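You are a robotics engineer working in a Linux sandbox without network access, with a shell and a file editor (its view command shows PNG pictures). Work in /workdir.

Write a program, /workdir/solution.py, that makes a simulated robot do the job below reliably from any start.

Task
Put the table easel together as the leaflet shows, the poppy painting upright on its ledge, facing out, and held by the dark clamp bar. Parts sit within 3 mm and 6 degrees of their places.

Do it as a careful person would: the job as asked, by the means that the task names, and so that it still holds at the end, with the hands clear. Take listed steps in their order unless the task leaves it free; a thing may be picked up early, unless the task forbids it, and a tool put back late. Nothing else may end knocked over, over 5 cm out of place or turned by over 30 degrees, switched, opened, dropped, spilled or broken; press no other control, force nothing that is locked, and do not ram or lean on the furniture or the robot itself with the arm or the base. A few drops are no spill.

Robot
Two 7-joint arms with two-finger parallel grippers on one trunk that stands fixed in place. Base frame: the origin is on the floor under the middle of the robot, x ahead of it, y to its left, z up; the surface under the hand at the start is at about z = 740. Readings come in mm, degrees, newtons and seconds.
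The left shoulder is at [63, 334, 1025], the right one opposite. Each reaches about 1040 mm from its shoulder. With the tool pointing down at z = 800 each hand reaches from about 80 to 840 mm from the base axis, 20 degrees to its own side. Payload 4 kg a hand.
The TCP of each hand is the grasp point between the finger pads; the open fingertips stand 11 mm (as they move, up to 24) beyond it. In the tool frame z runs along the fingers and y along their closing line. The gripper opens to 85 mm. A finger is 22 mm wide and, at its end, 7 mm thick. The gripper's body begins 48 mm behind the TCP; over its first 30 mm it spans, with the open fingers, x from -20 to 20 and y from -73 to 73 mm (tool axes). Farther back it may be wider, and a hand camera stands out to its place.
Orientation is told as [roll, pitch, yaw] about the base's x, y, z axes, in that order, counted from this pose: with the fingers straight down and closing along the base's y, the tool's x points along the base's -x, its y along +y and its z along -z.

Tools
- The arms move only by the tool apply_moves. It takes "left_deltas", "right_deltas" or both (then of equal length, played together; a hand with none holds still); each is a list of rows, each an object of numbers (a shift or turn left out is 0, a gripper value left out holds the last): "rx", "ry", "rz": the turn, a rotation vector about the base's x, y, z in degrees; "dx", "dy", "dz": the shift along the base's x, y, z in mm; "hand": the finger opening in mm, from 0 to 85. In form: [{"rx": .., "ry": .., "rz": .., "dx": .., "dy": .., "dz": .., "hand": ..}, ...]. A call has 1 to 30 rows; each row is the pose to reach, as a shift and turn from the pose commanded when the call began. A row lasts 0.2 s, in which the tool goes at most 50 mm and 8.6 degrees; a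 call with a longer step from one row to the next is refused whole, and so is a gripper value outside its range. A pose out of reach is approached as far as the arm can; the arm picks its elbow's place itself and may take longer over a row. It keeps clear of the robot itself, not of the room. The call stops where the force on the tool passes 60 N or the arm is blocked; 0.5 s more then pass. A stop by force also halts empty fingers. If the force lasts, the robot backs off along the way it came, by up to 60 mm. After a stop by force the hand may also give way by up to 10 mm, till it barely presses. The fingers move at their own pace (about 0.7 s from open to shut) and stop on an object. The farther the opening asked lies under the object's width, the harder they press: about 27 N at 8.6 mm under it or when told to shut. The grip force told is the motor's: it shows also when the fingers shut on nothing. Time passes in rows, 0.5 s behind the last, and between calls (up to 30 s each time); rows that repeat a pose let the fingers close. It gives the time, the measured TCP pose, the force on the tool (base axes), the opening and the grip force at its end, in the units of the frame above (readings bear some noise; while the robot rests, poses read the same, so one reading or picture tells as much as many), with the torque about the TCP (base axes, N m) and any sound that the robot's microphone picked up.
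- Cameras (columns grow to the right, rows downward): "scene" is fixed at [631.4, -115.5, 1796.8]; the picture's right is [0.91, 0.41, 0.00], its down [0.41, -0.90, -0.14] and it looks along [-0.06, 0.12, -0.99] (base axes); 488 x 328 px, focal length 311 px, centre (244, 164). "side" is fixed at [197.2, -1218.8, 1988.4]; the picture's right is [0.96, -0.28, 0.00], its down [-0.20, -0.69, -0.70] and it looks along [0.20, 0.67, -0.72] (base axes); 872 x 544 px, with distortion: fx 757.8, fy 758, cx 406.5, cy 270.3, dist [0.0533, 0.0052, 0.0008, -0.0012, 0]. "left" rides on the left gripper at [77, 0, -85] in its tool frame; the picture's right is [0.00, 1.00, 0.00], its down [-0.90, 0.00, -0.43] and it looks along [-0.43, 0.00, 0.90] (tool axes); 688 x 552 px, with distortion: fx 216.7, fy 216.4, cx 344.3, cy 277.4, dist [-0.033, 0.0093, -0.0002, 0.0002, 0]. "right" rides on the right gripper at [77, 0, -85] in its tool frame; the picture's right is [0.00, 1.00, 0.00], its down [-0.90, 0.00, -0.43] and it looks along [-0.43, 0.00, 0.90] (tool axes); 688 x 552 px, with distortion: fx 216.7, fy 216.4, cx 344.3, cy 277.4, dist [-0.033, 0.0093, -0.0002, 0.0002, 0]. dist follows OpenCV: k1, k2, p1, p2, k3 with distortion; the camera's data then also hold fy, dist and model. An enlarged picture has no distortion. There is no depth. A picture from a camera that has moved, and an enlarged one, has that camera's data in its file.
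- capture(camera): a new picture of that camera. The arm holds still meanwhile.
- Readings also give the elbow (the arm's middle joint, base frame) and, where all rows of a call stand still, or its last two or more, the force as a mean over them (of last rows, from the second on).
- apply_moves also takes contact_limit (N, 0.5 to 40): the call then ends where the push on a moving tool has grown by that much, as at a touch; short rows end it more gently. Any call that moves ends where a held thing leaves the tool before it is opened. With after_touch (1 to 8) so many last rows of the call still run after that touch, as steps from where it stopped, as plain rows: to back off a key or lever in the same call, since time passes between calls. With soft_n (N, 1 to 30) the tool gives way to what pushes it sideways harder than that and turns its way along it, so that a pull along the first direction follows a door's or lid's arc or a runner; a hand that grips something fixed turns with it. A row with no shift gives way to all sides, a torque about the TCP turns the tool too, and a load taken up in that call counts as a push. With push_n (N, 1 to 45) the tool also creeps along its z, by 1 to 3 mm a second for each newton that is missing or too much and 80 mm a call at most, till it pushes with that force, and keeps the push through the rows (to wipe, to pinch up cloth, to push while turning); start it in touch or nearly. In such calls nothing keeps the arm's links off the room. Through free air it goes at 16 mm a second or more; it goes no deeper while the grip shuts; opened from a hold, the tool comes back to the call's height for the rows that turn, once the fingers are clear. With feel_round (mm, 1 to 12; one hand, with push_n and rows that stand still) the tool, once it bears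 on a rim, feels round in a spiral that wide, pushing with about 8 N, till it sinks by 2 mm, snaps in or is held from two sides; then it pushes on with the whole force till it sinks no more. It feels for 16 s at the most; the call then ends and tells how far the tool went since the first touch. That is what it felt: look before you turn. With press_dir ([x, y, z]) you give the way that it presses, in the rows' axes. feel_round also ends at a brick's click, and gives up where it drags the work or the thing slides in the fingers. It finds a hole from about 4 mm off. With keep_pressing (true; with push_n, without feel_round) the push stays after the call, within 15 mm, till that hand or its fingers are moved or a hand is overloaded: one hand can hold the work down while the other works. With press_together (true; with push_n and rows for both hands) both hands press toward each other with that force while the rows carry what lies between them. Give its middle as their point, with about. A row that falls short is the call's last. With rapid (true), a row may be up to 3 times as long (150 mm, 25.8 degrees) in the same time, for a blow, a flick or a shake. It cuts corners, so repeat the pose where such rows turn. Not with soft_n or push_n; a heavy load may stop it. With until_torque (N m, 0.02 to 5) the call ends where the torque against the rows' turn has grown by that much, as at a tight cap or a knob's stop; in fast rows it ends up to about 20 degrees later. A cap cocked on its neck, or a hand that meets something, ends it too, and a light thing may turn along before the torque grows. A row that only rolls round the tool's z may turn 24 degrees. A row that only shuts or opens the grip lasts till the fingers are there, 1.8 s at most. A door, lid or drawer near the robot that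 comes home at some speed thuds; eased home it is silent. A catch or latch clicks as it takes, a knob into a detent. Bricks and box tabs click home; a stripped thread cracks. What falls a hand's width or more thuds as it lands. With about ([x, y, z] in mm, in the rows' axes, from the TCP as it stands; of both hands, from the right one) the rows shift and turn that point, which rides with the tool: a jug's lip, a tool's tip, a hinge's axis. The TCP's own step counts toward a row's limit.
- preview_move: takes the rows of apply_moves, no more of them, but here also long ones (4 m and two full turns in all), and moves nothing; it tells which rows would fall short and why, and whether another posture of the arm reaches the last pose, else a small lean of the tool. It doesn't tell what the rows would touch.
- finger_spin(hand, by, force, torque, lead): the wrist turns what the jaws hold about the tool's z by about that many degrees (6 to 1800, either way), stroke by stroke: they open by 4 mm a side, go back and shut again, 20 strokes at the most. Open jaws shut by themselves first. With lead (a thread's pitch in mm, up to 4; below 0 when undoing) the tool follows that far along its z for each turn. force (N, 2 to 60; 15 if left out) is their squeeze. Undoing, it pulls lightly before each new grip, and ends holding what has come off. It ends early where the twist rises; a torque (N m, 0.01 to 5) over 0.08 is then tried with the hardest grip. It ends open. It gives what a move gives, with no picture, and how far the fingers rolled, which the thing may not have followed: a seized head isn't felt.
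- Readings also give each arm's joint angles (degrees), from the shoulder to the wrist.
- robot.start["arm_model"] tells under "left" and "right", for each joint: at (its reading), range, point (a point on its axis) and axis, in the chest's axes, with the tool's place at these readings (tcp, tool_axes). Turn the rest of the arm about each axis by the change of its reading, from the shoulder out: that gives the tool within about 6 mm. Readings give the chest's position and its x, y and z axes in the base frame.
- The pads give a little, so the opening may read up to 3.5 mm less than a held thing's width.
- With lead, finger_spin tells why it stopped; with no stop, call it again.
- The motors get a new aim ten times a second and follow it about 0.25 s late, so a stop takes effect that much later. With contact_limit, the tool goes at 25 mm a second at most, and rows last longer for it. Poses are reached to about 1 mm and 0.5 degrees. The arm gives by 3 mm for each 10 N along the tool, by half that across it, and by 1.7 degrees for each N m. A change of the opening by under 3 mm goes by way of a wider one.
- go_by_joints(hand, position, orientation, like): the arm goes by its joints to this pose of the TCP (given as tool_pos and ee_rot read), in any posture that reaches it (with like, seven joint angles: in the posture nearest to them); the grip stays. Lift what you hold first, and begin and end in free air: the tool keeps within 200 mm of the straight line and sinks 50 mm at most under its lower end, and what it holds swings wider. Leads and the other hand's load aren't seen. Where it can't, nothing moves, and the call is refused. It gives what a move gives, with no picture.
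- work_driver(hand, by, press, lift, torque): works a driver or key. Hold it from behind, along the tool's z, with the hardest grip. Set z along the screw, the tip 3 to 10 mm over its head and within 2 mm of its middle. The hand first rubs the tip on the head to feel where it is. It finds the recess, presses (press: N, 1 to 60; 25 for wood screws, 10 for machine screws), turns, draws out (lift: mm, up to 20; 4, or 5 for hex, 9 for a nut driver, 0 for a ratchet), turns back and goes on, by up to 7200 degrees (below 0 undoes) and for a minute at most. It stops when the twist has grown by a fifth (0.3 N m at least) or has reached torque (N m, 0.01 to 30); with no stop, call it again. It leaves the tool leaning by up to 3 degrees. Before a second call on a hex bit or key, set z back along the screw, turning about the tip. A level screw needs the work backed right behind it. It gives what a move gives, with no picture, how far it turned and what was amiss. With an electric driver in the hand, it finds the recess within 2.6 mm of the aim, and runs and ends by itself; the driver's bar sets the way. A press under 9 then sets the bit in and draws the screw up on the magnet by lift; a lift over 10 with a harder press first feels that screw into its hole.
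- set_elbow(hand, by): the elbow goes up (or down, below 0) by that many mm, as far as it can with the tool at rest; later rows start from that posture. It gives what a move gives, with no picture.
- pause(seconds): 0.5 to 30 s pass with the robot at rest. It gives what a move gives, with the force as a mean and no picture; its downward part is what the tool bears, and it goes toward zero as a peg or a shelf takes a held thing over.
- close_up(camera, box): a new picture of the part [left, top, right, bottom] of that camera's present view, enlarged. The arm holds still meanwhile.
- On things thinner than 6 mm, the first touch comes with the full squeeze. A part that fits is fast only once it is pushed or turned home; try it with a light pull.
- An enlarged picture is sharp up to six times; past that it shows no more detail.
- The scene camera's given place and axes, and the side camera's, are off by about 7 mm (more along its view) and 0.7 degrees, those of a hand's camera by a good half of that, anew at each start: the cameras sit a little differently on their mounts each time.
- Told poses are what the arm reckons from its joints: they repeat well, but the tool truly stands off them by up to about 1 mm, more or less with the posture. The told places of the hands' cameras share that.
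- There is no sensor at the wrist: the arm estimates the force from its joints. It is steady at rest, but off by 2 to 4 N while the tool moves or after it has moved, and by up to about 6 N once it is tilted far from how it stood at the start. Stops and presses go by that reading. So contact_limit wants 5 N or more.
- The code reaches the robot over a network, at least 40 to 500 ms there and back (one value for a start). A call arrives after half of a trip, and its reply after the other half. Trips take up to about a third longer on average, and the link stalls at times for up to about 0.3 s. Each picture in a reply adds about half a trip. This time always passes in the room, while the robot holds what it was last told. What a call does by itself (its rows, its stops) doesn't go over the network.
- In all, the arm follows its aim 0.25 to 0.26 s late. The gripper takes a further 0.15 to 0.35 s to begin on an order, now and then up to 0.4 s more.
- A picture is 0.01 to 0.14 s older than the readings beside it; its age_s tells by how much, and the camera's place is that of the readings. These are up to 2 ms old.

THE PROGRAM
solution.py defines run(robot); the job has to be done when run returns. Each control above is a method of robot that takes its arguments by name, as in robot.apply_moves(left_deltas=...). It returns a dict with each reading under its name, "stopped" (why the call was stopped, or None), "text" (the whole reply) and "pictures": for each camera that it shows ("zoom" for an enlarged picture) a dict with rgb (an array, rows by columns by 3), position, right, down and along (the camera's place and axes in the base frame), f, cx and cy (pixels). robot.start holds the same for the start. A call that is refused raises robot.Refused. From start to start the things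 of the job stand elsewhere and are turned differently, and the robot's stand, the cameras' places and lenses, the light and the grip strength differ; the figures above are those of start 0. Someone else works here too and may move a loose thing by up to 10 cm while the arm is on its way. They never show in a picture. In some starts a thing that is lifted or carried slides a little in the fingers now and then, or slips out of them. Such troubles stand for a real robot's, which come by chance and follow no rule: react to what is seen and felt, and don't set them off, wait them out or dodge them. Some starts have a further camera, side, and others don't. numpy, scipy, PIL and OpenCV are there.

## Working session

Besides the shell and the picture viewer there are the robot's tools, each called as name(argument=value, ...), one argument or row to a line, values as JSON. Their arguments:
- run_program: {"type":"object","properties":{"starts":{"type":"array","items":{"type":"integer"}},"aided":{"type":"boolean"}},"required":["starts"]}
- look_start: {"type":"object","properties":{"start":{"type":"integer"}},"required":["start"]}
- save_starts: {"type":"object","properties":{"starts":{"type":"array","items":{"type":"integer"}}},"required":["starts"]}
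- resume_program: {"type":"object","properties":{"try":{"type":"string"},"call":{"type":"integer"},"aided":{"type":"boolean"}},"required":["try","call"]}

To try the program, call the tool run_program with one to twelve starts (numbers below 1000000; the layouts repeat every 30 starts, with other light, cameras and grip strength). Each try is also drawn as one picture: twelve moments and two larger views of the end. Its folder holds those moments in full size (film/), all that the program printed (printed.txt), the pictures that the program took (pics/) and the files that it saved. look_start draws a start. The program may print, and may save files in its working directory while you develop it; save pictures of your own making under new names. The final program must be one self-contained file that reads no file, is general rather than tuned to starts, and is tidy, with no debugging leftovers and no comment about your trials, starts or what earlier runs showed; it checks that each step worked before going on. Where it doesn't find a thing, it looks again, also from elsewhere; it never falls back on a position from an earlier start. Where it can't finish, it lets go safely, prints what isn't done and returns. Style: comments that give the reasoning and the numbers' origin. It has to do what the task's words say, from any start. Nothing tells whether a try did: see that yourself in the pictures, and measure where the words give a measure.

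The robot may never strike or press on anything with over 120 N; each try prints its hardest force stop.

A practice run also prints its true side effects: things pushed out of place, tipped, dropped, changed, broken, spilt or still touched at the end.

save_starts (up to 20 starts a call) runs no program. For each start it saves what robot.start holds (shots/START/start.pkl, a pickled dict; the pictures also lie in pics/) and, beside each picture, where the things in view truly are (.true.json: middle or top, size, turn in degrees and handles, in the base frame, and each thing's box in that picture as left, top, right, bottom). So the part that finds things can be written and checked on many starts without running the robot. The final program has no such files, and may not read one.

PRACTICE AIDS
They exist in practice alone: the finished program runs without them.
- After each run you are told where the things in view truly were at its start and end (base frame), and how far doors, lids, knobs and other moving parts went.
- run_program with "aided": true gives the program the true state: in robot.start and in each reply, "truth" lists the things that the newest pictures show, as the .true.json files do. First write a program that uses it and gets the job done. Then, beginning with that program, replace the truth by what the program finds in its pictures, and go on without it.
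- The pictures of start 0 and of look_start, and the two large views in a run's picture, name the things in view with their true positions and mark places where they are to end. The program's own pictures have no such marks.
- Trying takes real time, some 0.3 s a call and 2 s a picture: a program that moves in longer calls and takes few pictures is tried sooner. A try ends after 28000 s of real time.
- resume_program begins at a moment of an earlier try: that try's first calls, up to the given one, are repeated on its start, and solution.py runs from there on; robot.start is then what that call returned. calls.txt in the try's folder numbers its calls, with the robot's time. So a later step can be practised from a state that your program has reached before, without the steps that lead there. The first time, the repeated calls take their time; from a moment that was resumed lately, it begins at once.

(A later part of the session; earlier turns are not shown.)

```bash
cd /workdir && cat src/dev_rec.py tools/replay.py tools/pics.py
```

```text
import pickle, time, os, sys, traceback
np.set_printoptions(precision=2, suppress=True, linewidth=220)
class DEV:
    draw = None
    last = None
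    @staticmethod
    def fitted(views, guesses, others, sightings, H):
        DEV.last = (views, guesses, others, sightings, H, [v.camera for v in views], [v.jitter for v in views])
    @staticmethod
    def show(tag):
        if DEV.draw: DEV.draw(tag)
    @staticmethod
    def compare(part, seen=None, tag=''):
        if part.pose is None: print(tag, part.name, 'NOT FOUND'); return
        T = seen.pose if seen else part.pose
        c = apply(T, part.shape.middle)
        cands = [t for t in (DEV.rec.truth or []) if t['name'].endswith(part.name)]
        t = min(cands, key=lambda t: np.linalg.norm(c - t['centre']), default=None)
        print(tag, part.name, c, rotvec(T[:3, :3]), seen and (round(float(seen.support), 2), int(seen.samples)), 'err', t and c - t['centre'])
    @staticmethod
    def scene(views, bench):
        if DEV.draw:
            DEV.last = (views, [Guess(s, T, 0, 0) for s, T in bench.things()], [], [Sighting(T, 0, 0) for s, T in bench.things()], None, [v.camera for v in views], None)
            DEV.draw('scene')
def log(*a, **k): print(*a, **k)
class Rec:
    def __init__(s, robot, old=None):
        s.robot = robot; s.Refused = robot.Refused; s.old = old
        s.start = old['calls'][0][2] if old else robot.start
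        s.n = 0; s.states = {}; s.state = old['state'] if old else None; s.h = 'left'
        if RESUME and not old:
            s.state = pickle.load(open(RESUME[0] + '/states.pkl', 'rb'))[RESUME[1]]
            s.start = {**s.state['start'], **{k: v for k, v in s.start.items() if k not in ('pictures', 'arm_model')}}
        if s.state: s.n = s.state['n']; s.states[s.n] = s.state
        s.calls = [('start', {}, s.start)]; s.truth = s.start.get('truth')
        DEV.rec = s
    def __getattr__(s, name):
        def call(**kw):
            if s.old:
                if len(s.calls) >= len(s.old['calls']): raise SystemExit('log ends')
                n0, kw0, r = s.old['calls'][len(s.calls)]
                if n0 != name: raise SystemExit(f'replay differs at {s.n+1}: {n0} / {name}')
            else:
                try: r = getattr(s.robot, name)(**kw)
                except s.Refused as e: r = str(e)
            s.calls.append((name, kw, r))
            if isinstance(r, str): print('   REFUSED', name, r); raise s.Refused(r)
            s.n += 1
            s.truth = r.get('truth') or s.truth
            if 'fall short' in r.get('text', '') and name == 'preview_move': print('   PREVIEW', r['text'][:200])
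            if 'clock' in r:
                h = kw.get('hand') or ('left' if 'left_deltas' in kw else 'right' if 'right_deltas' in kw else s.h); s.h = h
                extra = [l for l in r['text'].split('\n') if not l.startswith(('left_', 'right_', 'chest', 'clock', 'left joints', 'right joints'))]
                print(f'   #{s.n} t={r["clock"]} {h[0]}', name[:5], r[h+'_tool_pos'], r[h+'_ee_rot'], 'F', r[h+'_contact_force'], 'o', r[h+'_opening'], r[h+'_gripper_force'], 'J', [int(a) for a in r[h+'_joint angles']], {k: v for k, v in kw.items() if k in ('contact_limit', 'push_n', 'soft_n')} or '', *extra)
            return r
        return call
def _checkpoint(w):
    start = {**DEV.rec.start, **w.hands[0].readings, 'pictures': {k: DEV.rec.start['pictures'][k] for k in ('left', 'right')}}
    DEV.rec.states[DEV.rec.n] = dict(n=DEV.rec.n, start=start, parts=[(None if p.pose is None else p.pose.copy(), p.place) for p in w.parts],
        hands=[(h.mount, h.aim, h.load and w.parts.index(h.load), h.hold) for h in w.hands])
    print('CHECKPOINT', DEV.rec.n, 'cpu', round(time.process_time()))
_survey, _put_in = Work.survey, Work.put_in
def _dev_survey(w):
    st = DEV.rec.state
    if not st:
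        _survey(w); _checkpoint(w); return
    for p, (T, f) in zip(w.parts, st['parts']): p.pose, p.place = T, (f if np.ndim(f) else inv(st["parts"][1][0]) @ T if f else None)
    for h, (m, a, l, hold) in zip(w.hands, st['hands']): h.mount, h.aim, h.load, h.hold = m, a, l and w.parts[l], hold
def _dev_put_in(w, step, **k):
    _put_in(w, step, **k); _checkpoint(w)
    if STOP and step.title.startswith(STOP): raise SystemExit
Work.survey, Work.put_in = _dev_survey, _dev_put_in
_recover, _pick = Work.recover, Work.pick
def _dev_recover(w, *a, **k):
    _recover(w, *a, **k); _checkpoint(w)
def _dev_pick(w, step):
    try: return _pick(w, step)
    except Setback as e:
        if 'no way to take' in str(e) and hasattr(DEV.rec, 'calls'):
            DEV.noway = getattr(DEV, 'noway', 0) + 1
            if DEV.noway > 1: raise SystemExit('The end: no way to take it')
        raise
Work.recover, Work.pick = _dev_recover, _dev_pick
_run = run
def run(robot):
    offline = 'offline' in vars(type(robot))
    rec = Rec(robot, robot.offline if offline else None)
    t0 = time.time()
    real = sys.stdout
    if not offline: sys.stdout = open('dev.txt', 'w')
    try: _run(rec)
    except SystemExit as e: print(e)
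    except Exception: traceback.print_exc(file=sys.stdout)
    finally:
        print('cpu', round(time.process_time()), 'real', round(time.time() - t0))
        if not offline:
            for name, data in (('log.pkl', dict(calls=rec.calls, state=rec.state)), ('states.pkl', rec.states)):
                with open(name, 'wb') as f: pickle.dump(data, f)
            sys.stdout.close(); sys.stdout = real
            print(''.join(l for l in open('dev.txt') if l.startswith(('The ', 'cpu', 'Not', 'Trace')))[-500:])
# replay.py runprefix [from=call] [tags...]: replays a logged run offline with the present sources; draws the tagged fits to v/
import sys
args=sys.argv[1:]
exec(open('/workdir/tools/dev.py').read())
folder=(glob.glob(f'/workdir/runs/{args[0]}') or glob.glob(f'/workdir/runs/{args[0]}*'))[0]
if 'own' in args:
    exec(open(folder+'/solution.py').read()); RESUME=STOP=None
for f in glob.glob('/workdir/v/r_*.png'): os.remove(f)
def draw(tag):
    if not any(tag.startswith(a) or a=='all' for a in args[1:]): return
    views,guesses,others,sightings,H,cams,jit=DEV.last
    ims=[]
    for v,c in zip(views,cams):
        old=v.camera; v.camera=c
        ims.append(overlay(v,[(g.shape,s.pose) for g,s in zip(guesses,sightings)],others,1,f'{DEV.rec.n} {tag}'))
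        v.camera=old
    mont(ims,2 if len(ims)!=3 else 3,f'/workdir/v/r_{DEV.rec.n:03d}_{tag}.png')
DEV.draw=draw
LOG=pickle.load(open(folder+'/log.pkl','rb'))
for a in args:
    if a.startswith('from='):
        states=pickle.load(open(folder+'/states.pkl','rb'))
        n=max(k for k in states if k<=int(a[5:])); k=LOG['state']['n'] if LOG['state'] else 0; i=1
        while k<n: k+=not isinstance(LOG['calls'][i][2],str); i+=1
        LOG=dict(calls=[('start',{},states[n]['start'])]+LOG['calls'][i:],state=states[n])
class Off:
    offline=LOG
    class Refused(Exception): pass
if os.environ.get("PATCH"): exec(open(os.environ["PATCH"]).read())
run(Off())
# pics.py RUN from to [cols]: montage of the zoom pictures
import sys,glob,cv2,numpy as np
a,b=int(sys.argv[2]),int(sys.argv[3]); cols=int(sys.argv[4]) if len(sys.argv)>4 else 6
fs=[f for f in sorted(glob.glob(f'/workdir/runs/{sys.argv[1]}/pics/*_zoom.png')) if a<=int(f.split('/')[-1].split('_')[0])<=b]
W=1380//cols; ims=[]
for f in fs:
    im=cv2.resize(cv2.imread(f),(W,int(W*.8)),interpolation=cv2.INTER_AREA); cv2.putText(im,f.split('/')[-1].split('_')[0],(3,16),0,.55,(0,255,255),2); ims.append(im)
while len(ims)%cols: ims.append(ims[0]*0)
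cv2.imwrite(f'/workdir/v/p_{sys.argv[1]}.png',np.vstack([np.hstack(ims[i:i+cols]) for i in range(0,len(ims),cols)]))
```

```bash
cd /workdir && export OMP_NUM_THREADS=1; python3 tools/pics.py 050_start146 288 353 5; sed -n 395,465p runs/050_start146/dev.txt | cut -c1-200
```

```text
   #295 t=551.4 r apply [557.7, 59.5, 977.0] [10.7, -13.6, 88.8] F [-1.4, -0.2, -1.1] o 10.1 20.5 J [33, 50, 11, 43, -25, 90, -115] {'contact_limit': 10}
   #296 t=553.4 r apply [558.0, 59.3, 967.5] [10.8, -13.5, 89.2] F [-1.5, 0.3, -1.1] o 10.1 20.6 J [33, 50, 10, 44, -25, 89, -114] 
  peck 0 [0. 0. 0.] [-0.34 -0.58 -4.96 -0.16  0.1   0.22]
   #297 t=554.6 r apply [558.6, 59.9, 961.4] [11.1, -13.6, 89.2] F [-3.4, 0.8, 0.5] o 10.1 20.5 J [33, 51, 10, 44, -25, 88, -114] {'contact_limit': 10}
   #298 t=555.8 r apply [557.9, 59.6, 958.5] [10.9, -13.6, 89.2] F [-1.4, -0.3, -0.6] o 10.1 21.0 J [33, 51, 10, 45, -25, 88, -114] {'contact_limit': 5}
   #299 t=556.6 r apply [557.9, 59.6, 958.5] [10.8, -13.6, 89.3] F [-1.2, -0.1, -0.6] o 10.1 20.7 J [33, 51, 10, 45, -25, 88, -114] 
  moved [-0.14 -0.01  0.02 -0.01  0.04 -0.04] base [575.83  63.85 766.67] [-0.16  0.15 -0.12] (0.85, 470) err [-0.17 -0.15 -0.33]
  moved [-0.07 -0.02 -0.02 -0.08 -0.08 -0.18] post [576.   124.31 880.48] [-0.23  0.03 -0.25] (0.99, 205) err [-1.   -0.69 -0.52]
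  moved [-0.09 -0.17  0.29  0.19  0.16  0.49] post [576.37   3.56 881.1 ] [0.04 0.27 0.42] (0.93, 166) err [-0.63 -0.44  0.1 ]
  moved [ 0.59 -0.11 -0.16 -0.18  0.58  0.11] ledge [560.7   64.23 833.91] [-0.39 -1.43  0.1 ] (0.89, 571) err [-0.3   0.23 -0.09]
  moved [ 1.33 -0.02 -1.18  0.23 -0.93  0.05] painting [548.2   63.43 886.4 ] [-2.33  8.74  0.5 ] (0.86, 144) err [13.2   2.43  8.4 ]
  rel [-0.59 -3.24 -7.24 -2.27 -1.31  0.61]
   #303 t=562.0 r apply [557.9, 59.7, 958.7] [10.8, -13.6, 89.3] F [-1.2, -1.2, 1.1] o 20.2 0.0 J [33, 51, 10, 45, -25, 87, -114] 
   #304 t=564.1 r apply [569.4, 45.6, 1015.9] [10.8, -13.6, 89.3] F [-1.5, 1.9, -1.9] o 20.2 0.1 J [31, 51, 10, 34, -25, 98, -116] 
   #305 t=566.3 l apply [594.3, 225.8, 984.7] [7.0, 0.0, 135.1] F [1.9, 1.6, 0.5] o 85.3 0.2 J [13, 37, 10, 64, -12, 83, 42] 
  moved [ 0.14  0.03  0.02  0.   -0.01  0.03] base [575.96  63.87 766.7 ] [-0.15  0.14 -0.09] (0.97, 458) err [-0.04 -0.13 -0.3 ]
  moved [ 0.1   0.09  0.62 -0.2  -0.66  0.52] post [574.86 124.69 881.12] [-0.36 -0.51  0.4 ] (0.97, 220) err [-0.14 -0.31  0.12]
  moved [ 0.11 -0.14  0.12  0.14 -0.66  0.  ] post [574.62   3.69 880.95] [-0.01 -0.51 -0.12] (0.86, 207) err [-0.38 -0.31 -0.05]
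  moved [-0.75  0.02 -0.    0.3  -1.03 -0.14] ledge [559.71  64.22 833.62] [-0.09 -2.45 -0.05] (0.87, 500) err [-0.29  0.22 -0.38]
  moved [ 1.54 -0.65 -0.87 -0.25 -1.1  -0.15] painting [551.92  71.13 892.19] [-5.7  10.27 -1.29] (0.58, 278) err [ 71.92  13.13 125.19]
INSPECT painting 307 False
The painting: it isn't home.
   #309 t=572.5 l apply [442.1, 404.4, 1086.7] [-0.2, 0.0, 180.0] F [1.9, 1.1, 3.4] o 85.3 0.1 J [7, 10, 23, 87, -4, 82, 15] 
   #311 t=577.6 r apply [505.4, -101.6, 1028.6] [-0.1, -54.8, 70.2] F [-0.4, 0.6, 0.2] o 20.2 0.0 J [1, 18, 3, 115, -73, 55, -57] 
   #314 t=583.3 r apply [339.3, 22.0, 990.1] [-31.8, 0.1, 119.8] F [0.7, -1.6, 2.6] o 20.2 0.0 J [51, 7, -13, 119, 38, 31, -153] 
   #317 t=588.3 r apply [441.5, -404.7, 1087.4] [0.1, 0.0, 134.9] F [-0.4, 1.4, 0.3] o 20.2 0.1 J [12, 11, 29, 87, -5, 82, -27] 
   #318 t=590.3 r apply [441.5, -404.6, 1087.4] [0.1, 0.0, 134.9] F [-0.4, 1.4, 0.2] o 85.3 0.0 J [12, 11, 29, 87, -5, 82, -27] 
   #320 t=595.2 l apply [450.2, 279.8, 950.3] [41.8, -0.4, -169.8] F [2.5, -0.7, 1.4] o 85.3 0.0 J [-7, 24, 22, 113, -51, 71, 48] 
   #323 t=601.2 l apply [370.8, 86.9, 1042.1] [17.1, -0.2, -120.2] F [0.1, -0.4, 1.3] o 85.3 0.1 J [32, 1, -7, 108, 3, 53, -101] 
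  moved [-0.11 -0.07  0.02 -0.01  0.02 -0.01] base [576.22  63.76 766.66] [-0.01  0.02 -0.14] (0.78, 965) err [ 0.22 -0.24 -0.34]
  moved [ 0.02  0.06  0.07 -0.2  -0.61  0.34] post [575.1  124.33 880.69] [-0.2  -0.61  0.21] (0.93, 306) err [ 0.1  -0.67 -0.31]
  moved [-0.15 -0.24  0.21  0.21 -0.57  0.42] post [574.78   3.11 880.84] [ 0.21 -0.57  0.3 ] (0.95, 280) err [-0.22 -0.89 -0.16]
  moved [ 0.14 -0.17  0.26 -0.12 -0.61 -0.04] ledge [559.91  63.88 833.61] [-0.06 -3.2  -0.13] (0.9, 806) err [-0.09 -0.12 -0.39]
  moved [-3.1   0.01  0.   -0.39  3.15  0.13] painting NOT FOUND
INSPECT painting 324 False
  moved [-0.05 -0.05  0.02 -0.02  0.03  0.01] base [576.18  63.72 766.65] [-0.02  0.03 -0.12] (0.78, 983) err [ 0.18 -0.28 -0.35]
  moved [ 0.01  0.04  0.07 -0.21 -0.6   0.33] post [575.02 124.27 880.7 ] [-0.21 -0.6   0.19] (0.93, 547) err [ 0.02 -0.73 -0.3 ]
  moved [ 0.06 -0.25  0.24  0.2  -0.6   0.44] post [574.79   3.06 880.87] [ 0.2 -0.6  0.3] (0.95, 531) err [-0.21 -0.94 -0.13]
  moved [-0.03 -0.03 -0.   -0.02  0.03  0.01] peg [576.73 131.11 813.58] [-2.49  1.18 -0.25] (0.0, 0) err [ 0.73 -1.89  0.58]
  moved [ 0.   -0.03  0.04 -0.02  0.03  0.01] peg [576.45  -3.9  813.58] [  -0.1     4.48 -178.54] (0.0, 0) err [0.45 0.1  0.58]
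  moved [ 0.   -0.   -0.02 -0.    0.07  0.01] ledge [559.9   63.85 833.58] [-0.05 -3.15 -0.12] (0.91, 1412) err [-0.1  -0.15 -0.42]
CHECK [('left post', np.True_, True, 0.1, 0.7), ('right post', np.True_, True, 0.2, 0.8), ('left peg', None, True, 0.1, 1.0), ('right peg', None, True, 0.2, 1.0), ('ledge', np.True_, True, -0.3, 0.7)]
   #326 t=613.3 l apply [442.2, 404.8, 1087.1] [-0.2, -0.1, -134.9] F [3.1, 0.3, 1.1] o 85.3 0.0 J [7, 10, 23, 87, -4, 82, -29] 
   #328 t=618.9 r apply [466.1, -13.1, 1054.0] [0.3, 0.1, -90.2] F [-0.8, -0.8, -1.2] o 85.3 0.0 J [34, 28, -5, 67, 2, 84, 49] 
   #331 t=621.6 r apply [577.2, -12.9, 1061.9] [0.1, 0.0, -89.8] F [-2.0, -0.3, 0.2] o 85.3 0.0 J [30, 44, -4, 36, 3, 98, 57] 
board [569.21  64.26 747.64] 0.67 505
   framed 0.88 0.62
   cand painting [782.03   5.49 804.84] 0.59 423 4.9
   cand painting [777.53  48.89 800.52] 0.55 383 -13.3
   framed 0.89 0.62
   cand painting [781.49   5.25 803.8 ] 0.6 425 3.4
   framed 0.91 0.56
   cand painting [787.01 -39.86 804.09] 0.53 425 -0.1
   cand painting [395.49  66.05 809.52] 0.25 334 -4.4
   framed 0.79 0.62
   cand painting [785.6    7.59 809.57] 0.57 381 9.2
   framed 0.91 0.56
   cand painting [787.27 -39.87 803.99] 0.53 424 -0.2
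   cand painting [398.82  56.27 813.31] 0.39 396 6.5
   framed 1.0 1.0
   cand painting [479.29  57.64 767.  ] 1.0 349 0.1
   framed 1.0 1.0
   cand painting [479.29  57.64 767.  ] 1.0 349 0.1
   cand painting [443.5   55.78 756.87] 0.53 479 -2.2
   cand painting [443.47  55.81 756.75] 0.54 479 -2.3
found painting [479.29  57.64 767.  ] [ 122.13   -8.42 -122.93] (1.0, 349) err [-0.71 -0.36 -0.  ]
review base [575.43  63.46 766.42] [-0.43  0.   -0.14] (0.97, 280) err [-0.57 -0.54 -0.58]
review clamp bar [637.82 291.98 761.91] [  -0.08   -0.88 -178.2 ] (0.97, 212) err [-0.18 -0.02 -1.09]
review top rail [ 695.17 -225.96  755.35] [ -0.69   0.04 -41.69] (0.99, 103) err [-0.83 -1.96  0.35]
CHECKPOINT 332 cpu 207
   #334 t=648.3 r apply [305.8, -19.3, 867.0] [7.0, 0.0, -90.2] F [0.0, -1.5, 0.8] o 85.3 0.0 J [51, 23, -5, 115, 13, 38, 22] 
```

View /workdir/v/p_050_start146.png

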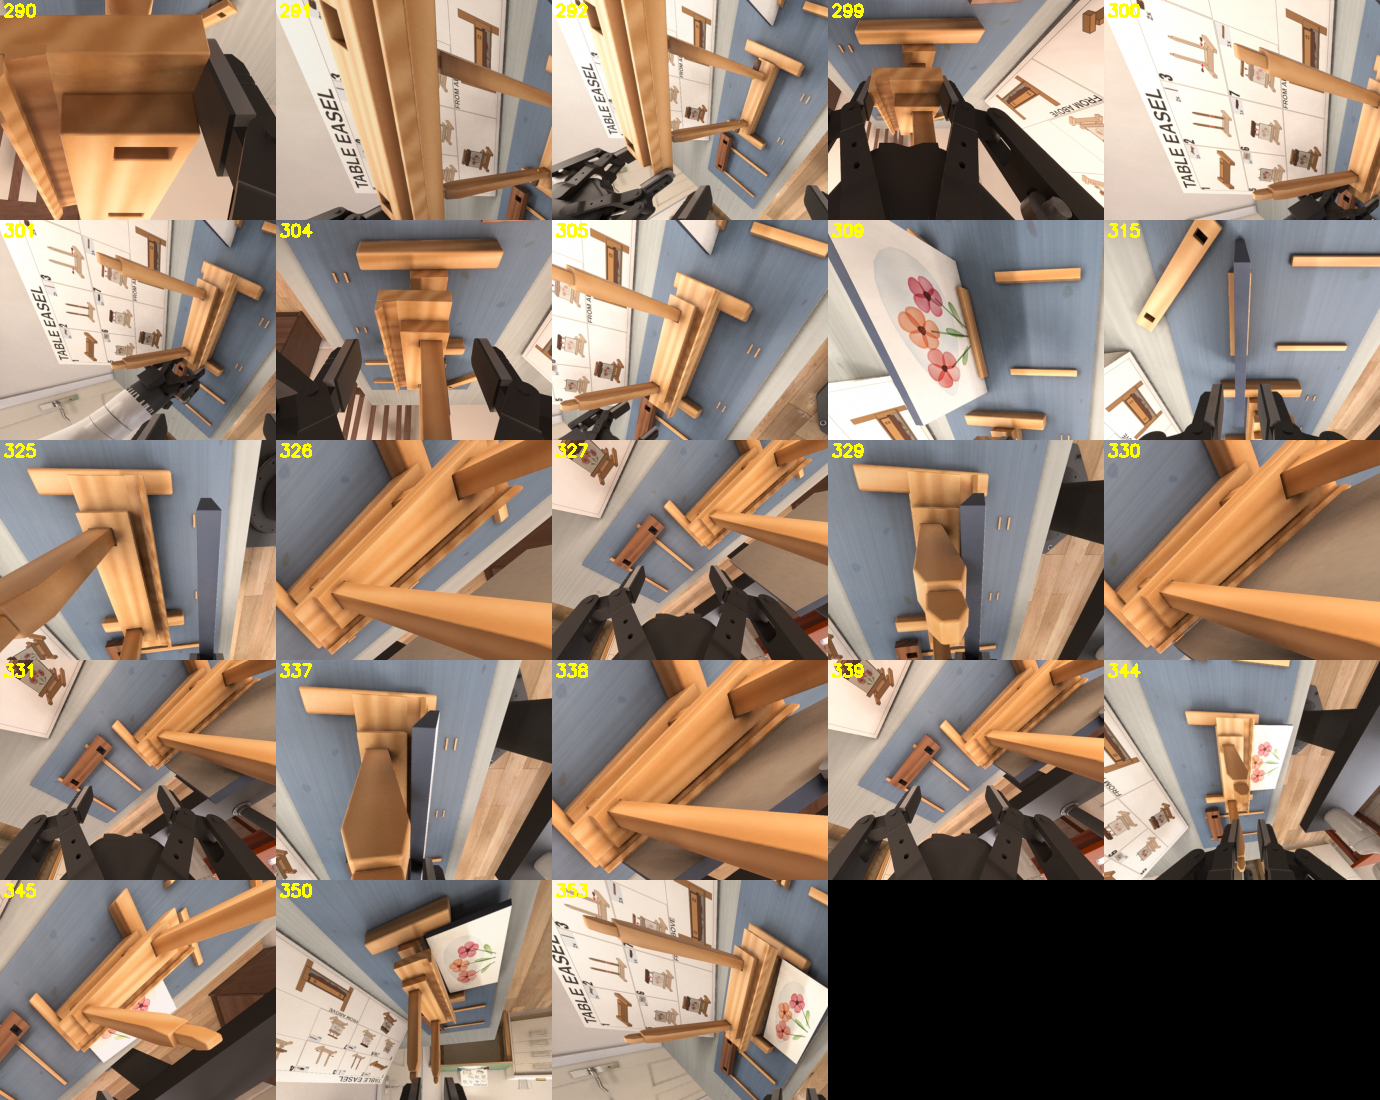

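```bash
cd /workdir && export OMP_NUM_THREADS=1; timeout 300 python3 tools/replay.py 050_start146 from=270 measure pick 2>&1 | grep -E "painting|rel|#2[789]" | cut -c1-200 | head -40; ls v/r_*
```

```text
   #272 t=508.7 r apply [442.0, -97.9, 909.0] [-6.7, -0.1, 90.1] F [0.2, 1.1, 0.3] o 85.3 0.0 J [49, 24, 21, 105, -7, 46, -115] 
front painting [ 615.19 -175.32  808.72] [-0.24 -0.16 -0.07] (1.0, 157) err [ 0.19 -0.32  0.72]
   #275 t=512.4 l apply [442.0, 405.0, 1086.8] [0.0, -0.3, -134.8] F [2.0, 1.5, 1.5] o 73.4 0.0 J [16, 11, 34, 87, -6, 83, -26] 
   #276 t=514.0 l apply [441.9, 404.8, 1086.9] [0.0, 0.2, -134.8] F [2.0, 0.7, 0.5] o 85.3 0.1 J [16, 11, 34, 88, -6, 82, -26] 
   #278 t=518.8 r apply [615.3, -196.4, 927.9] [0.1, -14.8, 90.0] F [-1.0, 0.6, -0.9] o 24.1 0.0 J [12, 39, 13, 73, -25, 69, -82] 
grasp painting 3 6 4
pick painting [ 615.19 -175.22  808.52] [-0.32 -0.12 -0.01] (0.85, 161) err [ 0.19 -0.22  0.52]
   #280 t=521.0 r apply [614.5, -192.0, 913.1] [0.1, -14.8, 90.0] F [-0.4, 0.6, 1.1] o 24.1 0.0 J [13, 40, 13, 74, -25, 66, -82] 
   #281 t=523.8 r apply [615.2, -181.3, 869.7] [0.1, -14.8, 90.0] F [-0.2, 0.1, 0.5] o 24.1 0.0 J [14, 43, 12, 77, -27, 61, -81] {'contact_limit': 10}
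   #282 t=525.6 r apply [615.2, -181.4, 869.7] [0.1, -14.8, 90.0] F [-0.2, -0.5, 0.6] o 10.1 20.8 J [14, 43, 12, 77, -27, 61, -81] 
   #283 t=527.8 r apply [615.2, -180.6, 914.4] [0.1, -14.8, 90.0] F [-0.6, 0.3, -2.5] o 10.1 20.7 J [14, 40, 13, 74, -25, 66, -83] 
   #285 t=534.5 r apply [499.6, 58.5, 993.6] [10.4, -14.9, 87.3] F [-0.1, -0.7, -2.4] o 10.1 20.9 J [37, 40, 11, 60, -25, 81, -115] 
   #287 t=539.3 l apply [589.2, 220.8, 924.7] [7.0, 0.0, 135.1] F [0.5, 1.3, 0.8] o 85.3 0.0 J [13, 39, 9, 72, -11, 73, 42] 
  moved [ 0.39 -0.42 -0.08  0.14 -0.18 -0.33] painting [489.24  64.06 917.57] [ 2.69  8.89 -2.39] (0.87, 219) err [ 4.24 -0.94  5.57]
  rel [-58.77   2.6   24.4    2.48  -0.62  -2.54]
   #291 t=545.9 r apply [560.4, 62.8, 985.0] [11.1, -12.5, 89.6] F [-1.3, 0.9, -2.7] o 10.1 20.6 J [33, 52, 11, 37, -24, 94, -116] 
  moved [-0.01  0.32 -0.52  0.37 -0.08 -0.27] painting [550.5   66.21 915.87] [-1.21  9.77  0.57] (0.77, 241) err [10.5   1.21 11.87]
  rel [ 1.37  0.55 22.59 -1.16  0.41  0.69]
   #295 t=551.4 r apply [557.7, 59.5, 977.0] [10.7, -13.6, 88.8] F [-1.4, -0.2, -1.1] o 10.1 20.5 J [33, 50, 11, 43, -25, 90, -115] {'contact_limit': 10}
   #296 t=553.4 r apply [558.0, 59.3, 967.5] [10.8, -13.5, 89.2] F [-1.5, 0.3, -1.1] o 10.1 20.6 J [33, 50, 10, 44, -25, 89, -114] 
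   #297 t=554.6 r apply [558.6, 59.9, 961.4] [11.1, -13.6, 89.2] F [-3.4, 0.8, 0.5] o 10.1 20.5 J [33, 51, 10, 44, -25, 88, -114] {'contact_limit': 10}
   #298 t=555.8 r apply [557.9, 59.6, 958.5] [10.9, -13.6, 89.2] F [-1.4, -0.3, -0.6] o 10.1 21.0 J [33, 51, 10, 45, -25, 88, -114] {'contact_limit': 5}
   #299 t=556.6 r apply [557.9, 59.6, 958.5] [10.8, -13.6, 89.3] F [-1.2, -0.1, -0.6] o 10.1 20.7 J [33, 51, 10, 45, -25, 88, -114] 
  moved [ 1.33 -0.02 -1.18  0.23 -0.93  0.05] painting [548.2   63.43 886.4 ] [-2.33  8.74  0.5 ] (0.86, 144) err [13.2   2.43  8.4 ]
  rel [-0.59 -3.24 -7.24 -2.27 -1.31  0.61]
  moved [ 1.54 -0.65 -0.87 -0.25 -1.1  -0.15] painting [551.92  71.13 892.19] [-5.7  10.27 -1.29] (0.58, 278) err [ 71.92  13.13 125.19]
INSPECT painting 307 False
The painting: it isn't home.
  moved [-3.1   0.01  0.   -0.39  3.15  0.13] painting NOT FOUND
INSPECT painting 324 False
   cand painting [782.03   5.49 804.84] 0.59 423 4.9
   cand painting [777.53  48.89 800.52] 0.55 383 -13.3
   cand painting [781.49   5.25 803.8 ] 0.6 425 3.4
   cand painting [787.01 -39.86 804.09] 0.53 425 -0.1
   cand painting [395.49  66.05 809.52] 0.25 334 -4.4
   cand painting [785.6    7.59 809.57] 0.57 381 9.2
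   cand painting [787.27 -39.87 803.99] 0.53 424 -0.2
   cand painting [398.82  56.27 813.31] 0.39 396 6.5
   cand painting [479.29  57.64 767.  ] 1.0 349 0.1
   cand painting [479.29  57.64 767.  ] 1.0 349 0.1
v/r_279_pick.png
v/r_290_measure.png
v/r_294_measure.png
v/r_302_measure.png
v/r_307_measure.png
v/r_324_measure.png
v/r_353_measure.png
v/r_357_measure.png
v/r_363_measure.png
v/r_367_measure.png
v/r_384_measure.png
v/r_400_measure.png
```

View /workdir/v/r_290_measure.png

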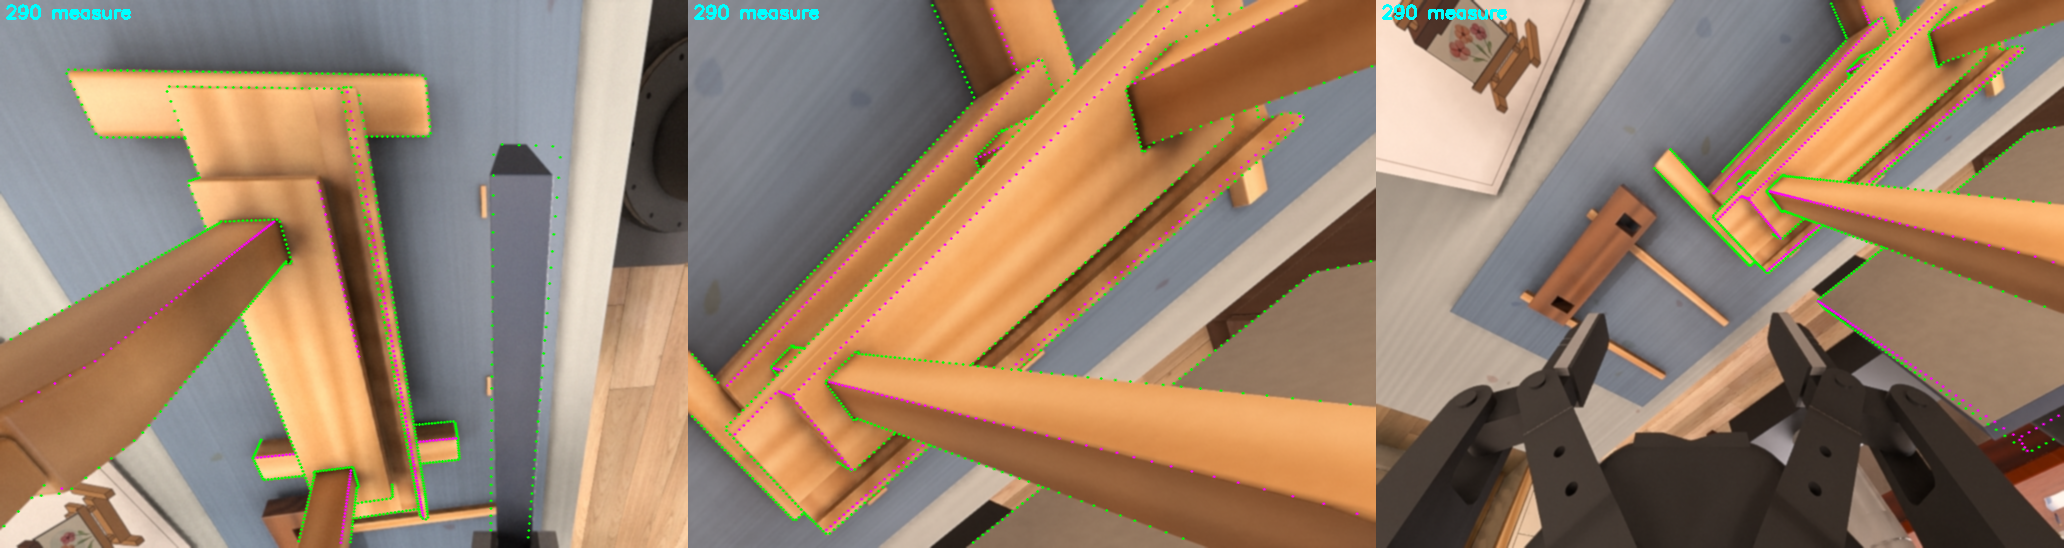

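View /workdir/v/r_294_measure.png

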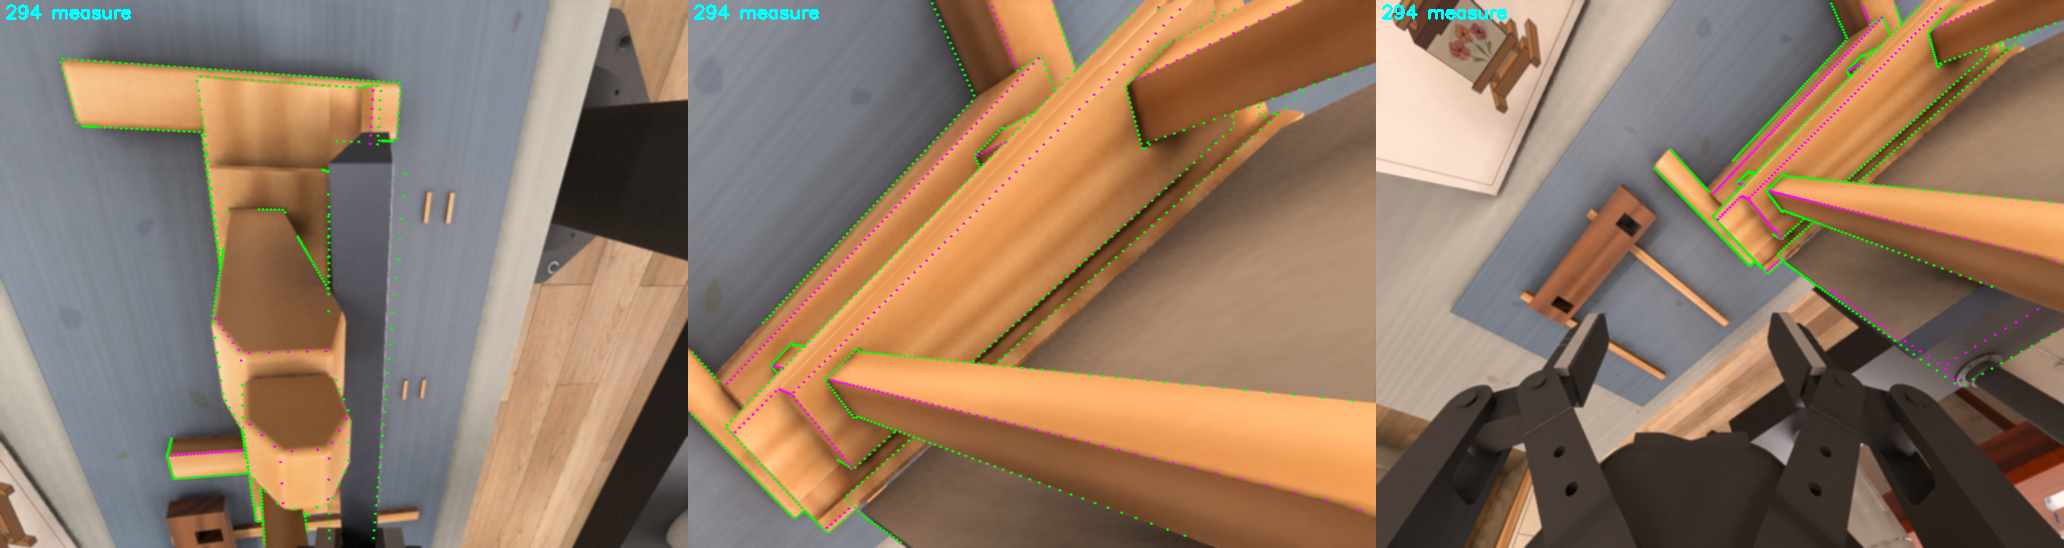

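```bash
cd /workdir && cat src/f_bench.py; sed -n 1,151p src/b_shapes.py
```

```text
# ---------------------------------------------------------------------------
# The bench: what lies where, and how a hand gets about without touching it
# ---------------------------------------------------------------------------


class Part:
    def __init__(self, name, shape):
        self.name, self.shape = name, shape
        self.pose = None  # None while it isn't known
        self.place = None  # its pose on the base, once it has been seen home in the easel
        self.origin = None  # the pose from which it was last picked up
        self.asides = 0  # how often it has been set down for another grasp: each time it goes farther

    @property
    def fitted(self):
        return self.place is not None


def swing(A, B, long_way=False):
    """Poses from A to B: the tool's axis tilts the short way while the tool spins about it."""
    tilt = onto(A[:3, 2], B[:3, 2])
    spin = rotvec((turn(*tilt) @ A)[:3, :3].T @ B[:3, :3])[2]
    spin -= 360 * np.sign(spin) * long_way
    n = int(1 + max(abs(spin), np.linalg.norm(tilt)) / 25)
    return [moved(A, np.r_[B[:3, 3] - A[:3, 3], tilt] * t) @ turn(z=spin * t) for t in np.arange(n + 1) / n]


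def room(movers, T, obstacles, far=30.0):
    """How far things that ride with a tool at T (each a shape and its pose in the tool frame) are from obstacles."""
    return min(clearance(shape, T @ hold, *thing, far) for shape, hold in movers for thing in obstacles)


def levelled(T, z):
    """Upright at that height, with the same yaw."""
    return shift(*T[:2, 3], z) @ turn(z=np.degrees(np.arctan2(-T[0, 1], T[1, 1])))


def facing_robot(T):
    """For a shape that is alike from both sides: with its x away from the robot."""
    return T @ turn(z=180 * (T[0, 0] < 0))


class Bench:
    def __init__(self, robot):
        self.robot = robot
        readings = dict(robot.start)
        self.hands = [Hand(robot, readings, "right"), Hand(robot, readings, "left")]
        self.board, self.base = Part("drawing board", BOARD), Part("base", BASE)
        self.posts = [Part("post", POST), Part("post", POST)]
        self.pegs = [Part("peg", PEG), Part("peg", PEG)]
        self.ledge, self.painting = Part("ledge", LEDGE), Part("painting", PAINTING)
        self.clamp, self.rail = Part("clamp bar", CLAMP), Part("top rail", RAIL)
        # Large parts come first: once they are known, their edges can't be taken for a smaller one's.
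        self.parts = [self.board, self.base, self.ledge, *self.posts, self.painting, self.clamp, self.rail, *self.pegs]
        self.board.pose = shift(500, 0, 740)  # until it is seen: on the table, mid-way in the arms' reach
        self.steps = leaflet_steps(self)
        self.focus = None  # where a part was last lost
        self.leaflet_back = 0.0  # how much of the leaflet's room is known to be free

    def lose(self, part):
        self.focus, part.pose = apply(part.pose, part.shape.middle), None
        self.settle()

    def settle(self):
        """The base stands level on the board, and what is fitted goes with it."""
        if self.base.pose is not None:
            self.base.pose = levelled(facing_robot(self.base.pose), self.board.pose[2, 3])
        for part in self.parts:
            if part.fitted:
                part.pose = None if self.base.pose is None else self.base.pose @ part.place

    def over_board(self, points):
        return (np.abs(apply(inv(self.board.pose), points)[..., :2]) < BOARD.corners[:, :2].max(0)).all(-1)

    def floor(self, points):
        """The height of the board, or beside it of the table, under those points."""
        return self.board.pose[2, 3] - np.where(self.over_board(points), 0, 8)

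    def other(self, hand):
        return self.hands[hand is self.hands[0]]

    def things(self, without=()):
        """Shape and pose of all known parts, held ones too."""
        return [(part.shape, part.pose) for part in self.parts if part.pose is not None and part not in without]

    def obstacles(self, hand, without=()):
        other = self.other(hand)
        return self.things([hand.load, *without]) + [(other.shape, other.at), (TABLE, self.board.pose),
                                                     (LEAFLET, self.board.pose @ shift(x=self.leaflet_back))]

    def route(self, hand, movers, start, goal, obstacles, long_way):
        """The lowest way from start to goal that leaves 25 mm of room, or as much as its ends have."""
        lowest = min(start[2, 3], goal[2, 3])
        if self.focus is not None and any(part.pose is None for part in self.parts):
            lowest = max(lowest, self.board.pose[2, 3] + 300)  # over whatever got lost, wherever it is
        leaving, arriving = (min(25, room(movers, T, obstacles) - 2) for T in (start, goal))
        if arriving < -2:
            return None
        highest = max(lowest, self.board.pose[2, 3] + 460)  # the easel's 262 mm, and a load hanging over it
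        for level in np.arange(lowest, highest + 1, 35):
            across = swing(hand.chain.raised(start, level), hand.chain.raised(goal, level), long_way)
            legs = ((across, 25), ([start, across[0]], min(8, leaving)), ([across[-1], goal], min(8, arriving)))
            if all(room(movers, T, obstacles) >= wanted for leg, wanted in legs for T in through(leg, 20, 6)):
                return [start] + across + [goal]
        return None

    def go_by_rows(self, hand, paths, opening, limit):
        """Goes to the beginning of the easiest path with a strain under the limit. Gives its number, or None."""
        joints, options = hand.joints, []
        for (k, path), long_way in itertools.product(enumerate(paths), (False, True)):
            way = swing(hand.at, path[0], long_way)
            strain = hand.chain.follow(joints, way + path)[0]
            if strain < limit:
                options.append((strain + 0.4 * len(way) + 0.3 * k, k, long_way))
        for _, k, long_way in sorted(options)[:8]:
            way = self.route(hand, hand.movers(), hand.at, paths[k][0], self.obstacles(hand), long_way)
            if way and hand.chain.follow(joints, way + paths[k])[0] < 1.5 * limit and hand.reaches(way + paths[k]):
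                hand.trail = []
                hand.move(way[1:], opening, 0.6 if hand.load else 1.0)
                hand.trail = way
                return k
        return None

    def travel(self, hand, paths, opening=None):
        """Goes to the beginning of one of the paths (best first) that the arm can follow. Gives its number, or None.

        If none suits the arm's present posture, it takes up another where it parks, far from everything.
        """
        k = self.go_by_rows(hand, paths, opening, EASY)
        if k is not None:
            return k
        options = []
        for k, path in enumerate(paths[:12]):
            start = min(self.parking(hand), key=lambda T: apart(T, path[0])[1])
            options += [(strain + 0.3 * k, start, posture)
                        for posture, strain in zip(*hand.chain.postures(swing(start, path[0]) + path))
                        if strain < 1.5 * EASY]
        for _, start, posture in sorted(options, key=lambda option: option[0])[:3]:
            log('posture change', hand.name, _, posture)  #DEV
            self.park(hand)
            if hand.change_posture(start, posture):
                k = self.go_by_rows(hand, paths, opening, 2 * EASY)
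                if k is not None:
                    return k
        return self.go_by_rows(hand, paths, opening, 2 * EASY) if hand.load else None

    def parking(self, hand):
        """Upright poses in front of the hand's own shoulder, well above the finished easel."""
        spot = hand.chain.points[1] * (1, 1, 0) + (380, 70 * hand.side, self.board.pose[2, 3] + 340)
        return [shift(*spot) @ turn(z=-yaw * hand.side) @ DOWN for yaw in (135, 90, 180, 45, 225, 0, 270, 315)]

    def park(self, hand):
        spots = self.parking(hand)
        while apart(hand.at, spots[0])[0] > 20 and self.go_by_rows(hand, [[T] for T in spots], None, np.inf) is None:
            back, hand.trail = hand.trail[::-1], []
            if not back or min(room(hand.movers(), T, self.obstacles(hand)) for T in through(back, 20, 6)) < 3:
                raise Setback(f"the {hand.name} arm finds no way back")
            hand.move(back, pace=0.6)
        if hand.opening < 80 and not hand.load:
            hand.grip(85)
        if wound_up(hand.joints)[0]:
            for posture in hand.chain.postures(spots[:1])[0][:3]:
                if hand.change_posture(spots[0], posture):
                    break

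    def face(self, hand, target, directions, distance, rolls=(180, 90, -90, 0), spread=10):
        """Brings the camera to that distance from the target, in one of the directions (azimuth, elevation).

        It then sees spread degrees around the target at least.
        """
        obstacles, other = self.obstacles(hand), self.other(hand)
        # The lens is wide: the hand may stand more upright than the line of sight, most so when side-on.
        steeper = {180: 20 - spread, 90: 48 - spread, -90: 48 - spread, 0: 10}
        goals = []
        for (azimuth, elevation), roll in itertools.product(directions, rolls):
            eye = apply(shift(*target) @ turn(z=azimuth) @ turn(y=-elevation), (distance, 0, 0))
            T = viewpoint(eye, azimuth, min(90, elevation + steeper[roll]), roll)
            if room(hand.movers(), T, obstacles) > 25 and clearance(hand.shape, T, other.shape, other.at, 70) > 60:
                goals.append([T])
        return self.travel(hand, goals) is not None

    def view(self, hand, points, margin=0.0):
        """An enlarged picture of the points and of margin mm around them."""
        points = (np.reshape(points, (-1, 1, 3)) + margin * np.vstack([np.eye(3), -np.eye(3)])).reshape(-1, 3)
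        return View(hand.picture(points), hand, [(each.shape, each.at) for each in self.hands])


# ---------------------------------------------------------------------------
# Shapes: unions of convex solids, for fitting pictures and for keeping clear
# ---------------------------------------------------------------------------

# The hand camera on its mount as told (tool frame; its x right, y down, z ahead).
MOUNT = shift(77, 0, -84.6) @ turn(y=-25.46) @ turn(z=90)


def box(x0, x1, y0, y1, z0, z1):
    return np.array(list(itertools.product((x0, x1), (y0, y1), (z0, z1))), float)


def prism(outline, y0, y1):
    """An (x, z) outline drawn out along y."""
    return np.array([(x, y, z) for x, z in outline for y in (y0, y1)], float)


def circle(radius, x=0.0, z=0.0, sides=16):
    return [(x + radius * np.cos(a), z + radius * np.sin(a)) for a in np.arange(sides) * 2 * np.pi / sides]


class Shape:
    """Solids (each given by its corners), and the rims of holes: (corners, outward normal of the face)."""

    def __init__(self, solids, rims=(), spacing=2.5, rounding=0.0):
        self.solids, self.rims, self.planes = solids, rims, []
        self.corners = np.vstack(solids)
        self.middle = (self.corners.min(0) + self.corners.max(0)) / 2
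        self.radius = np.linalg.norm(self.corners - self.middle, axis=1).max()
        edges = []  # two ends, the normals of the two faces, the solid's number, the edge's radius
        for k, (corners, radius) in enumerate(zip(solids, np.broadcast_to(rounding, len(solids)))):
            planes = np.unique(ConvexHull(corners).equations.round(5) + 0.0, axis=0)
            self.planes.append(planes)
            on = np.abs(corners @ planes[:, :3].T + planes[:, 3]) < 0.02
            for i, j in zip(*np.nonzero(np.triu(on.T.astype(int) @ on == 2, 1))):
                edges.append((*corners[on[:, i] & on[:, j]], planes[i, :3], planes[j, :3], k, radius))
        for corners, normal in rims:
            for a, b in zip(corners, np.roll(corners, 1, 0)):
                edges.append((a, b, normal, unit(corners.mean(0) - (a + b) / 2), -1, 0.0))
        rows = []
        for number, (a, b, n1, n2, k, radius) in enumerate(edges):
            count = max(1, round(np.linalg.norm(b - a) / (spacing if k >= 0 else 1.5)))
            t = (np.arange(count)[:, None] + 0.5) / count
            rows.append(np.c_[a + t * (b - a), np.tile(np.r_[unit(b - a), n1, n2, k, radius, number], (count, 1))])
        rows = np.vstack(rows)
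        self.cloud = rows[:, :3]
        # Where two solids meet there is no edge to be seen.
        for k, planes in enumerate(self.planes):
            inside = (rows[:, :3] @ planes[:, :3].T + planes[:, 3]).max(1) < 0.05
            rows = rows[~inside | (rows[:, 12] == k) | (rows[:, 12] < 0)]
        self.points, self.tangents, self.normal1, self.normal2 = (rows[:, i:i + 3] for i in (0, 3, 6, 9))
        self.is_rim, self.rounding, self.edge = rows[:, 12] < 0, rows[:, 13], rows[:, 14].astype(int)

    def distance(self, points):
        """How far points lie outside (a lower bound; below 0 inside)."""
        return np.min([(planes[:, :3] @ points.T + planes[:, 3:]).max(0) for planes in self.planes], 0)

    def hides(self, points, eye, grown=0.0):
        """Which points it hides from the eye."""
        hidden = np.zeros(len(points), bool)
        for planes in self.planes:
            at_eye = (planes[:, :3] @ eye + planes[:, 3] - grown)[:, None]
            if at_eye.max() < 0:  # the camera's own housing
                continue
            at_point = planes[:, :3] @ points.T + planes[:, 3:] - grown
            slope = at_eye - at_point
            cut = -at_point / np.where(np.abs(slope) < 1e-9, 1e-9, slope)
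            enter = np.where(slope <= -1e-9, cut, 0).max(0).clip(0, None)
            leave = np.where(slope > -1e-9, cut, 1).min(0).clip(None, 1)
            hidden |= enter < leave
        return hidden


def clearance(a, A, b, B, far=30.0):
    """The room between shape a at pose A and shape b at pose B; no more than far."""
    room = far
    for one, other, T in ((a, b, inv(B) @ A), (b, a, inv(A) @ B)):
        low, high = other.corners.min(0) - far, other.corners.max(0) + far
        corners = apply(T, one.corners)
        if (corners.max(0) < low).any() or (corners.min(0) > high).any():
            return far
        points = apply(T, one.cloud)
        points = points[((points > low) & (points < high)).all(1)]
        if len(points):
            room = min(room, other.distance(points).min())
    return room


def mortises(half_x, half_y, *faces):
    """The rims of the two rectangular holes for the posts, on faces given as (z, +1 or -1)."""
    return [(np.array([(i * half_x, y + j * half_y, z) for i, j in ((-1, -1), (1, -1), (1, 1), (-1, 1))]),
             np.array([0.0, 0.0, way])) for y in (-POST_Y, POST_Y) for z, way in faces]


# The kit, as measured in calibrated close-ups. Each part's axes are those of the finished easel:
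# x to its back, y to the robot's left, z up. The bars have their origin under the middle between
# their two holes, a post in its foot, a peg where head and shaft meet.
POST_Y = 60.0
HOLE_Z = 62.0  # a post's peg hole, above its foot
BASE = Shape([box(-20, 20, -90, 90, 0, 38), box(-75, 75, 90, 112, 0, 26), box(-75, 75, -112, -90, 0, 26)],
             mortises(10.3, 7.3, (38, 1)), rounding=[0.5, 2, 2])
POST = Shape([prism([(-10, 0), (10, 0), (10, 225), (6, 240), (-6, 240), (-10, 225)], -7, 7),
              prism([(-6, 240), (6, 240), (6, 251), (2.5, 258), (-2.5, 258), (-6, 251)], -4, 4)],
             [(prism(circle(3.3, z=HOLE_Z), 7 * way, 0)[::2], np.array([0.0, way, 0.0])) for way in (-1, 1)],
             rounding=0.8)
PEG = Shape([np.vstack([prism(circle(7), 0, 16.5), prism(circle(5.5), 18, 0)[::2]]),
             np.vstack([prism(circle(3), -16.7, 0), prism(circle(1.8), -18, 0)[::2]])], spacing=1.2)
LEDGE = Shape([box(-47, 16, -105, 105, 0, 14), box(-28, 16, -80, 80, 14, 28),
               prism([(-47, 14), (-42, 14), (-42, 21), (-44, 25), (-47, 25)], -105, 105)],
              mortises(10.6, 7.6, (28, 1), (0, -1)), rounding=0.5)
CLAMP = Shape([box(-28, 16, -85, 85, 0, 22), box(-28, -24, -30, 30, -7, 0)],
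              mortises(10.7, 7.7, (22, 1), (0, -1)), rounding=0.5)
RAIL = Shape([box(-12, 12, -80, 80, 0, 14)], mortises(6.5, 4.5, (14, 1), (0, -1)), rounding=0.5)
PAINTING = Shape([box(-5, 5, -90, 90, 0, 120)])
# The drawing board, from the middle of its top: the plate, four battens, the painting's stand, the pegs' cradles.
BOARD = Shape([box(-150, 150, -400, 400, -8, 0)]
              + [box(-125, end, y - 5, y + 5, 0, 8) for y, end in ((320, 100), (190, 100), (-190, -15), (-310, -15))]
              + [box(x, x + 7, -300, -180, 0, 14) for x in (32.5, 50.5)]
              + [box(x, x + 3, y, y + 16, 0, 3) for x in (-114, -99) for y in (-68, 52)], spacing=5)
# Only to keep clear of, also from the board's top: the table, and the room behind the board in which
# the leaflet leans back (265 mm high, at 54 degrees).
TABLE = Shape([box(-400, 700, -800, 800, -60, -8)], spacing=200)
LEAFLET = Shape([prism([(160, -8), (352, 257), (480, -8)], -360, 360)], spacing=15)


def fingertip(opening):
    """How far the fingertips stand beyond the TCP: they swing on 57 mm links, from 11 mm when open."""
    return np.sqrt(57.15 ** 2 - (opening / 2 - 4.9) ** 2) - 33


@functools.lru_cache(None)
def hand_shape(opening):
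    """The gripper with its camera and wrist (tool frame): as told, and as pictures of it show."""
    y, tip = opening / 2, fingertip(opening)
    knuckle = (57 + 0.13 * opening, -61 - 0.2 * opening)

    def link(outline, width):  # a (y, z) outline drawn out along x
        return prism(outline, -width / 2, width / 2)[:, [1, 0, 2]]

    finger = [box(-11, 11, y, y + 7, tip - 38, tip), box(-8, 8, y + 7, y + 12, tip - 40, tip - 7),
              link([(y + 2, tip - 38), (y + 14, tip - 38), (y + 32, tip - 48), knuckle,
                    (knuckle[0] - 3, knuckle[1] - 8), (30, -86)], 28),
              link([(y + 2, tip - 52), (y + 14, tip - 58), (20, -84), (6, -78)], 39)]
    # The wrist widens in this model, to leave more room where it swings wider.
    wrist = np.array([(x, y, z) for radius, z in ((41, -95), (62, -340)) for x, y in circle(radius, sides=8)])
    camera = apply(MOUNT, box(-20, 20, -15, 15, -25, 4))
    palm = link([(-16, -48), (16, -48), (38, -76), (38, -95), (-38, -95), (-38, -76)], 32)
    fittings = [box(30, 75, -46, 46, -165, -126), box(30, 75, -8, 8, -126, -98), box(-56, -30, -16, 16, -124, -84)]
    return Shape(finger + [solid * (1, -1, 1) for solid in finger] + [palm, wrist, camera] + fittings, spacing=5)
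```

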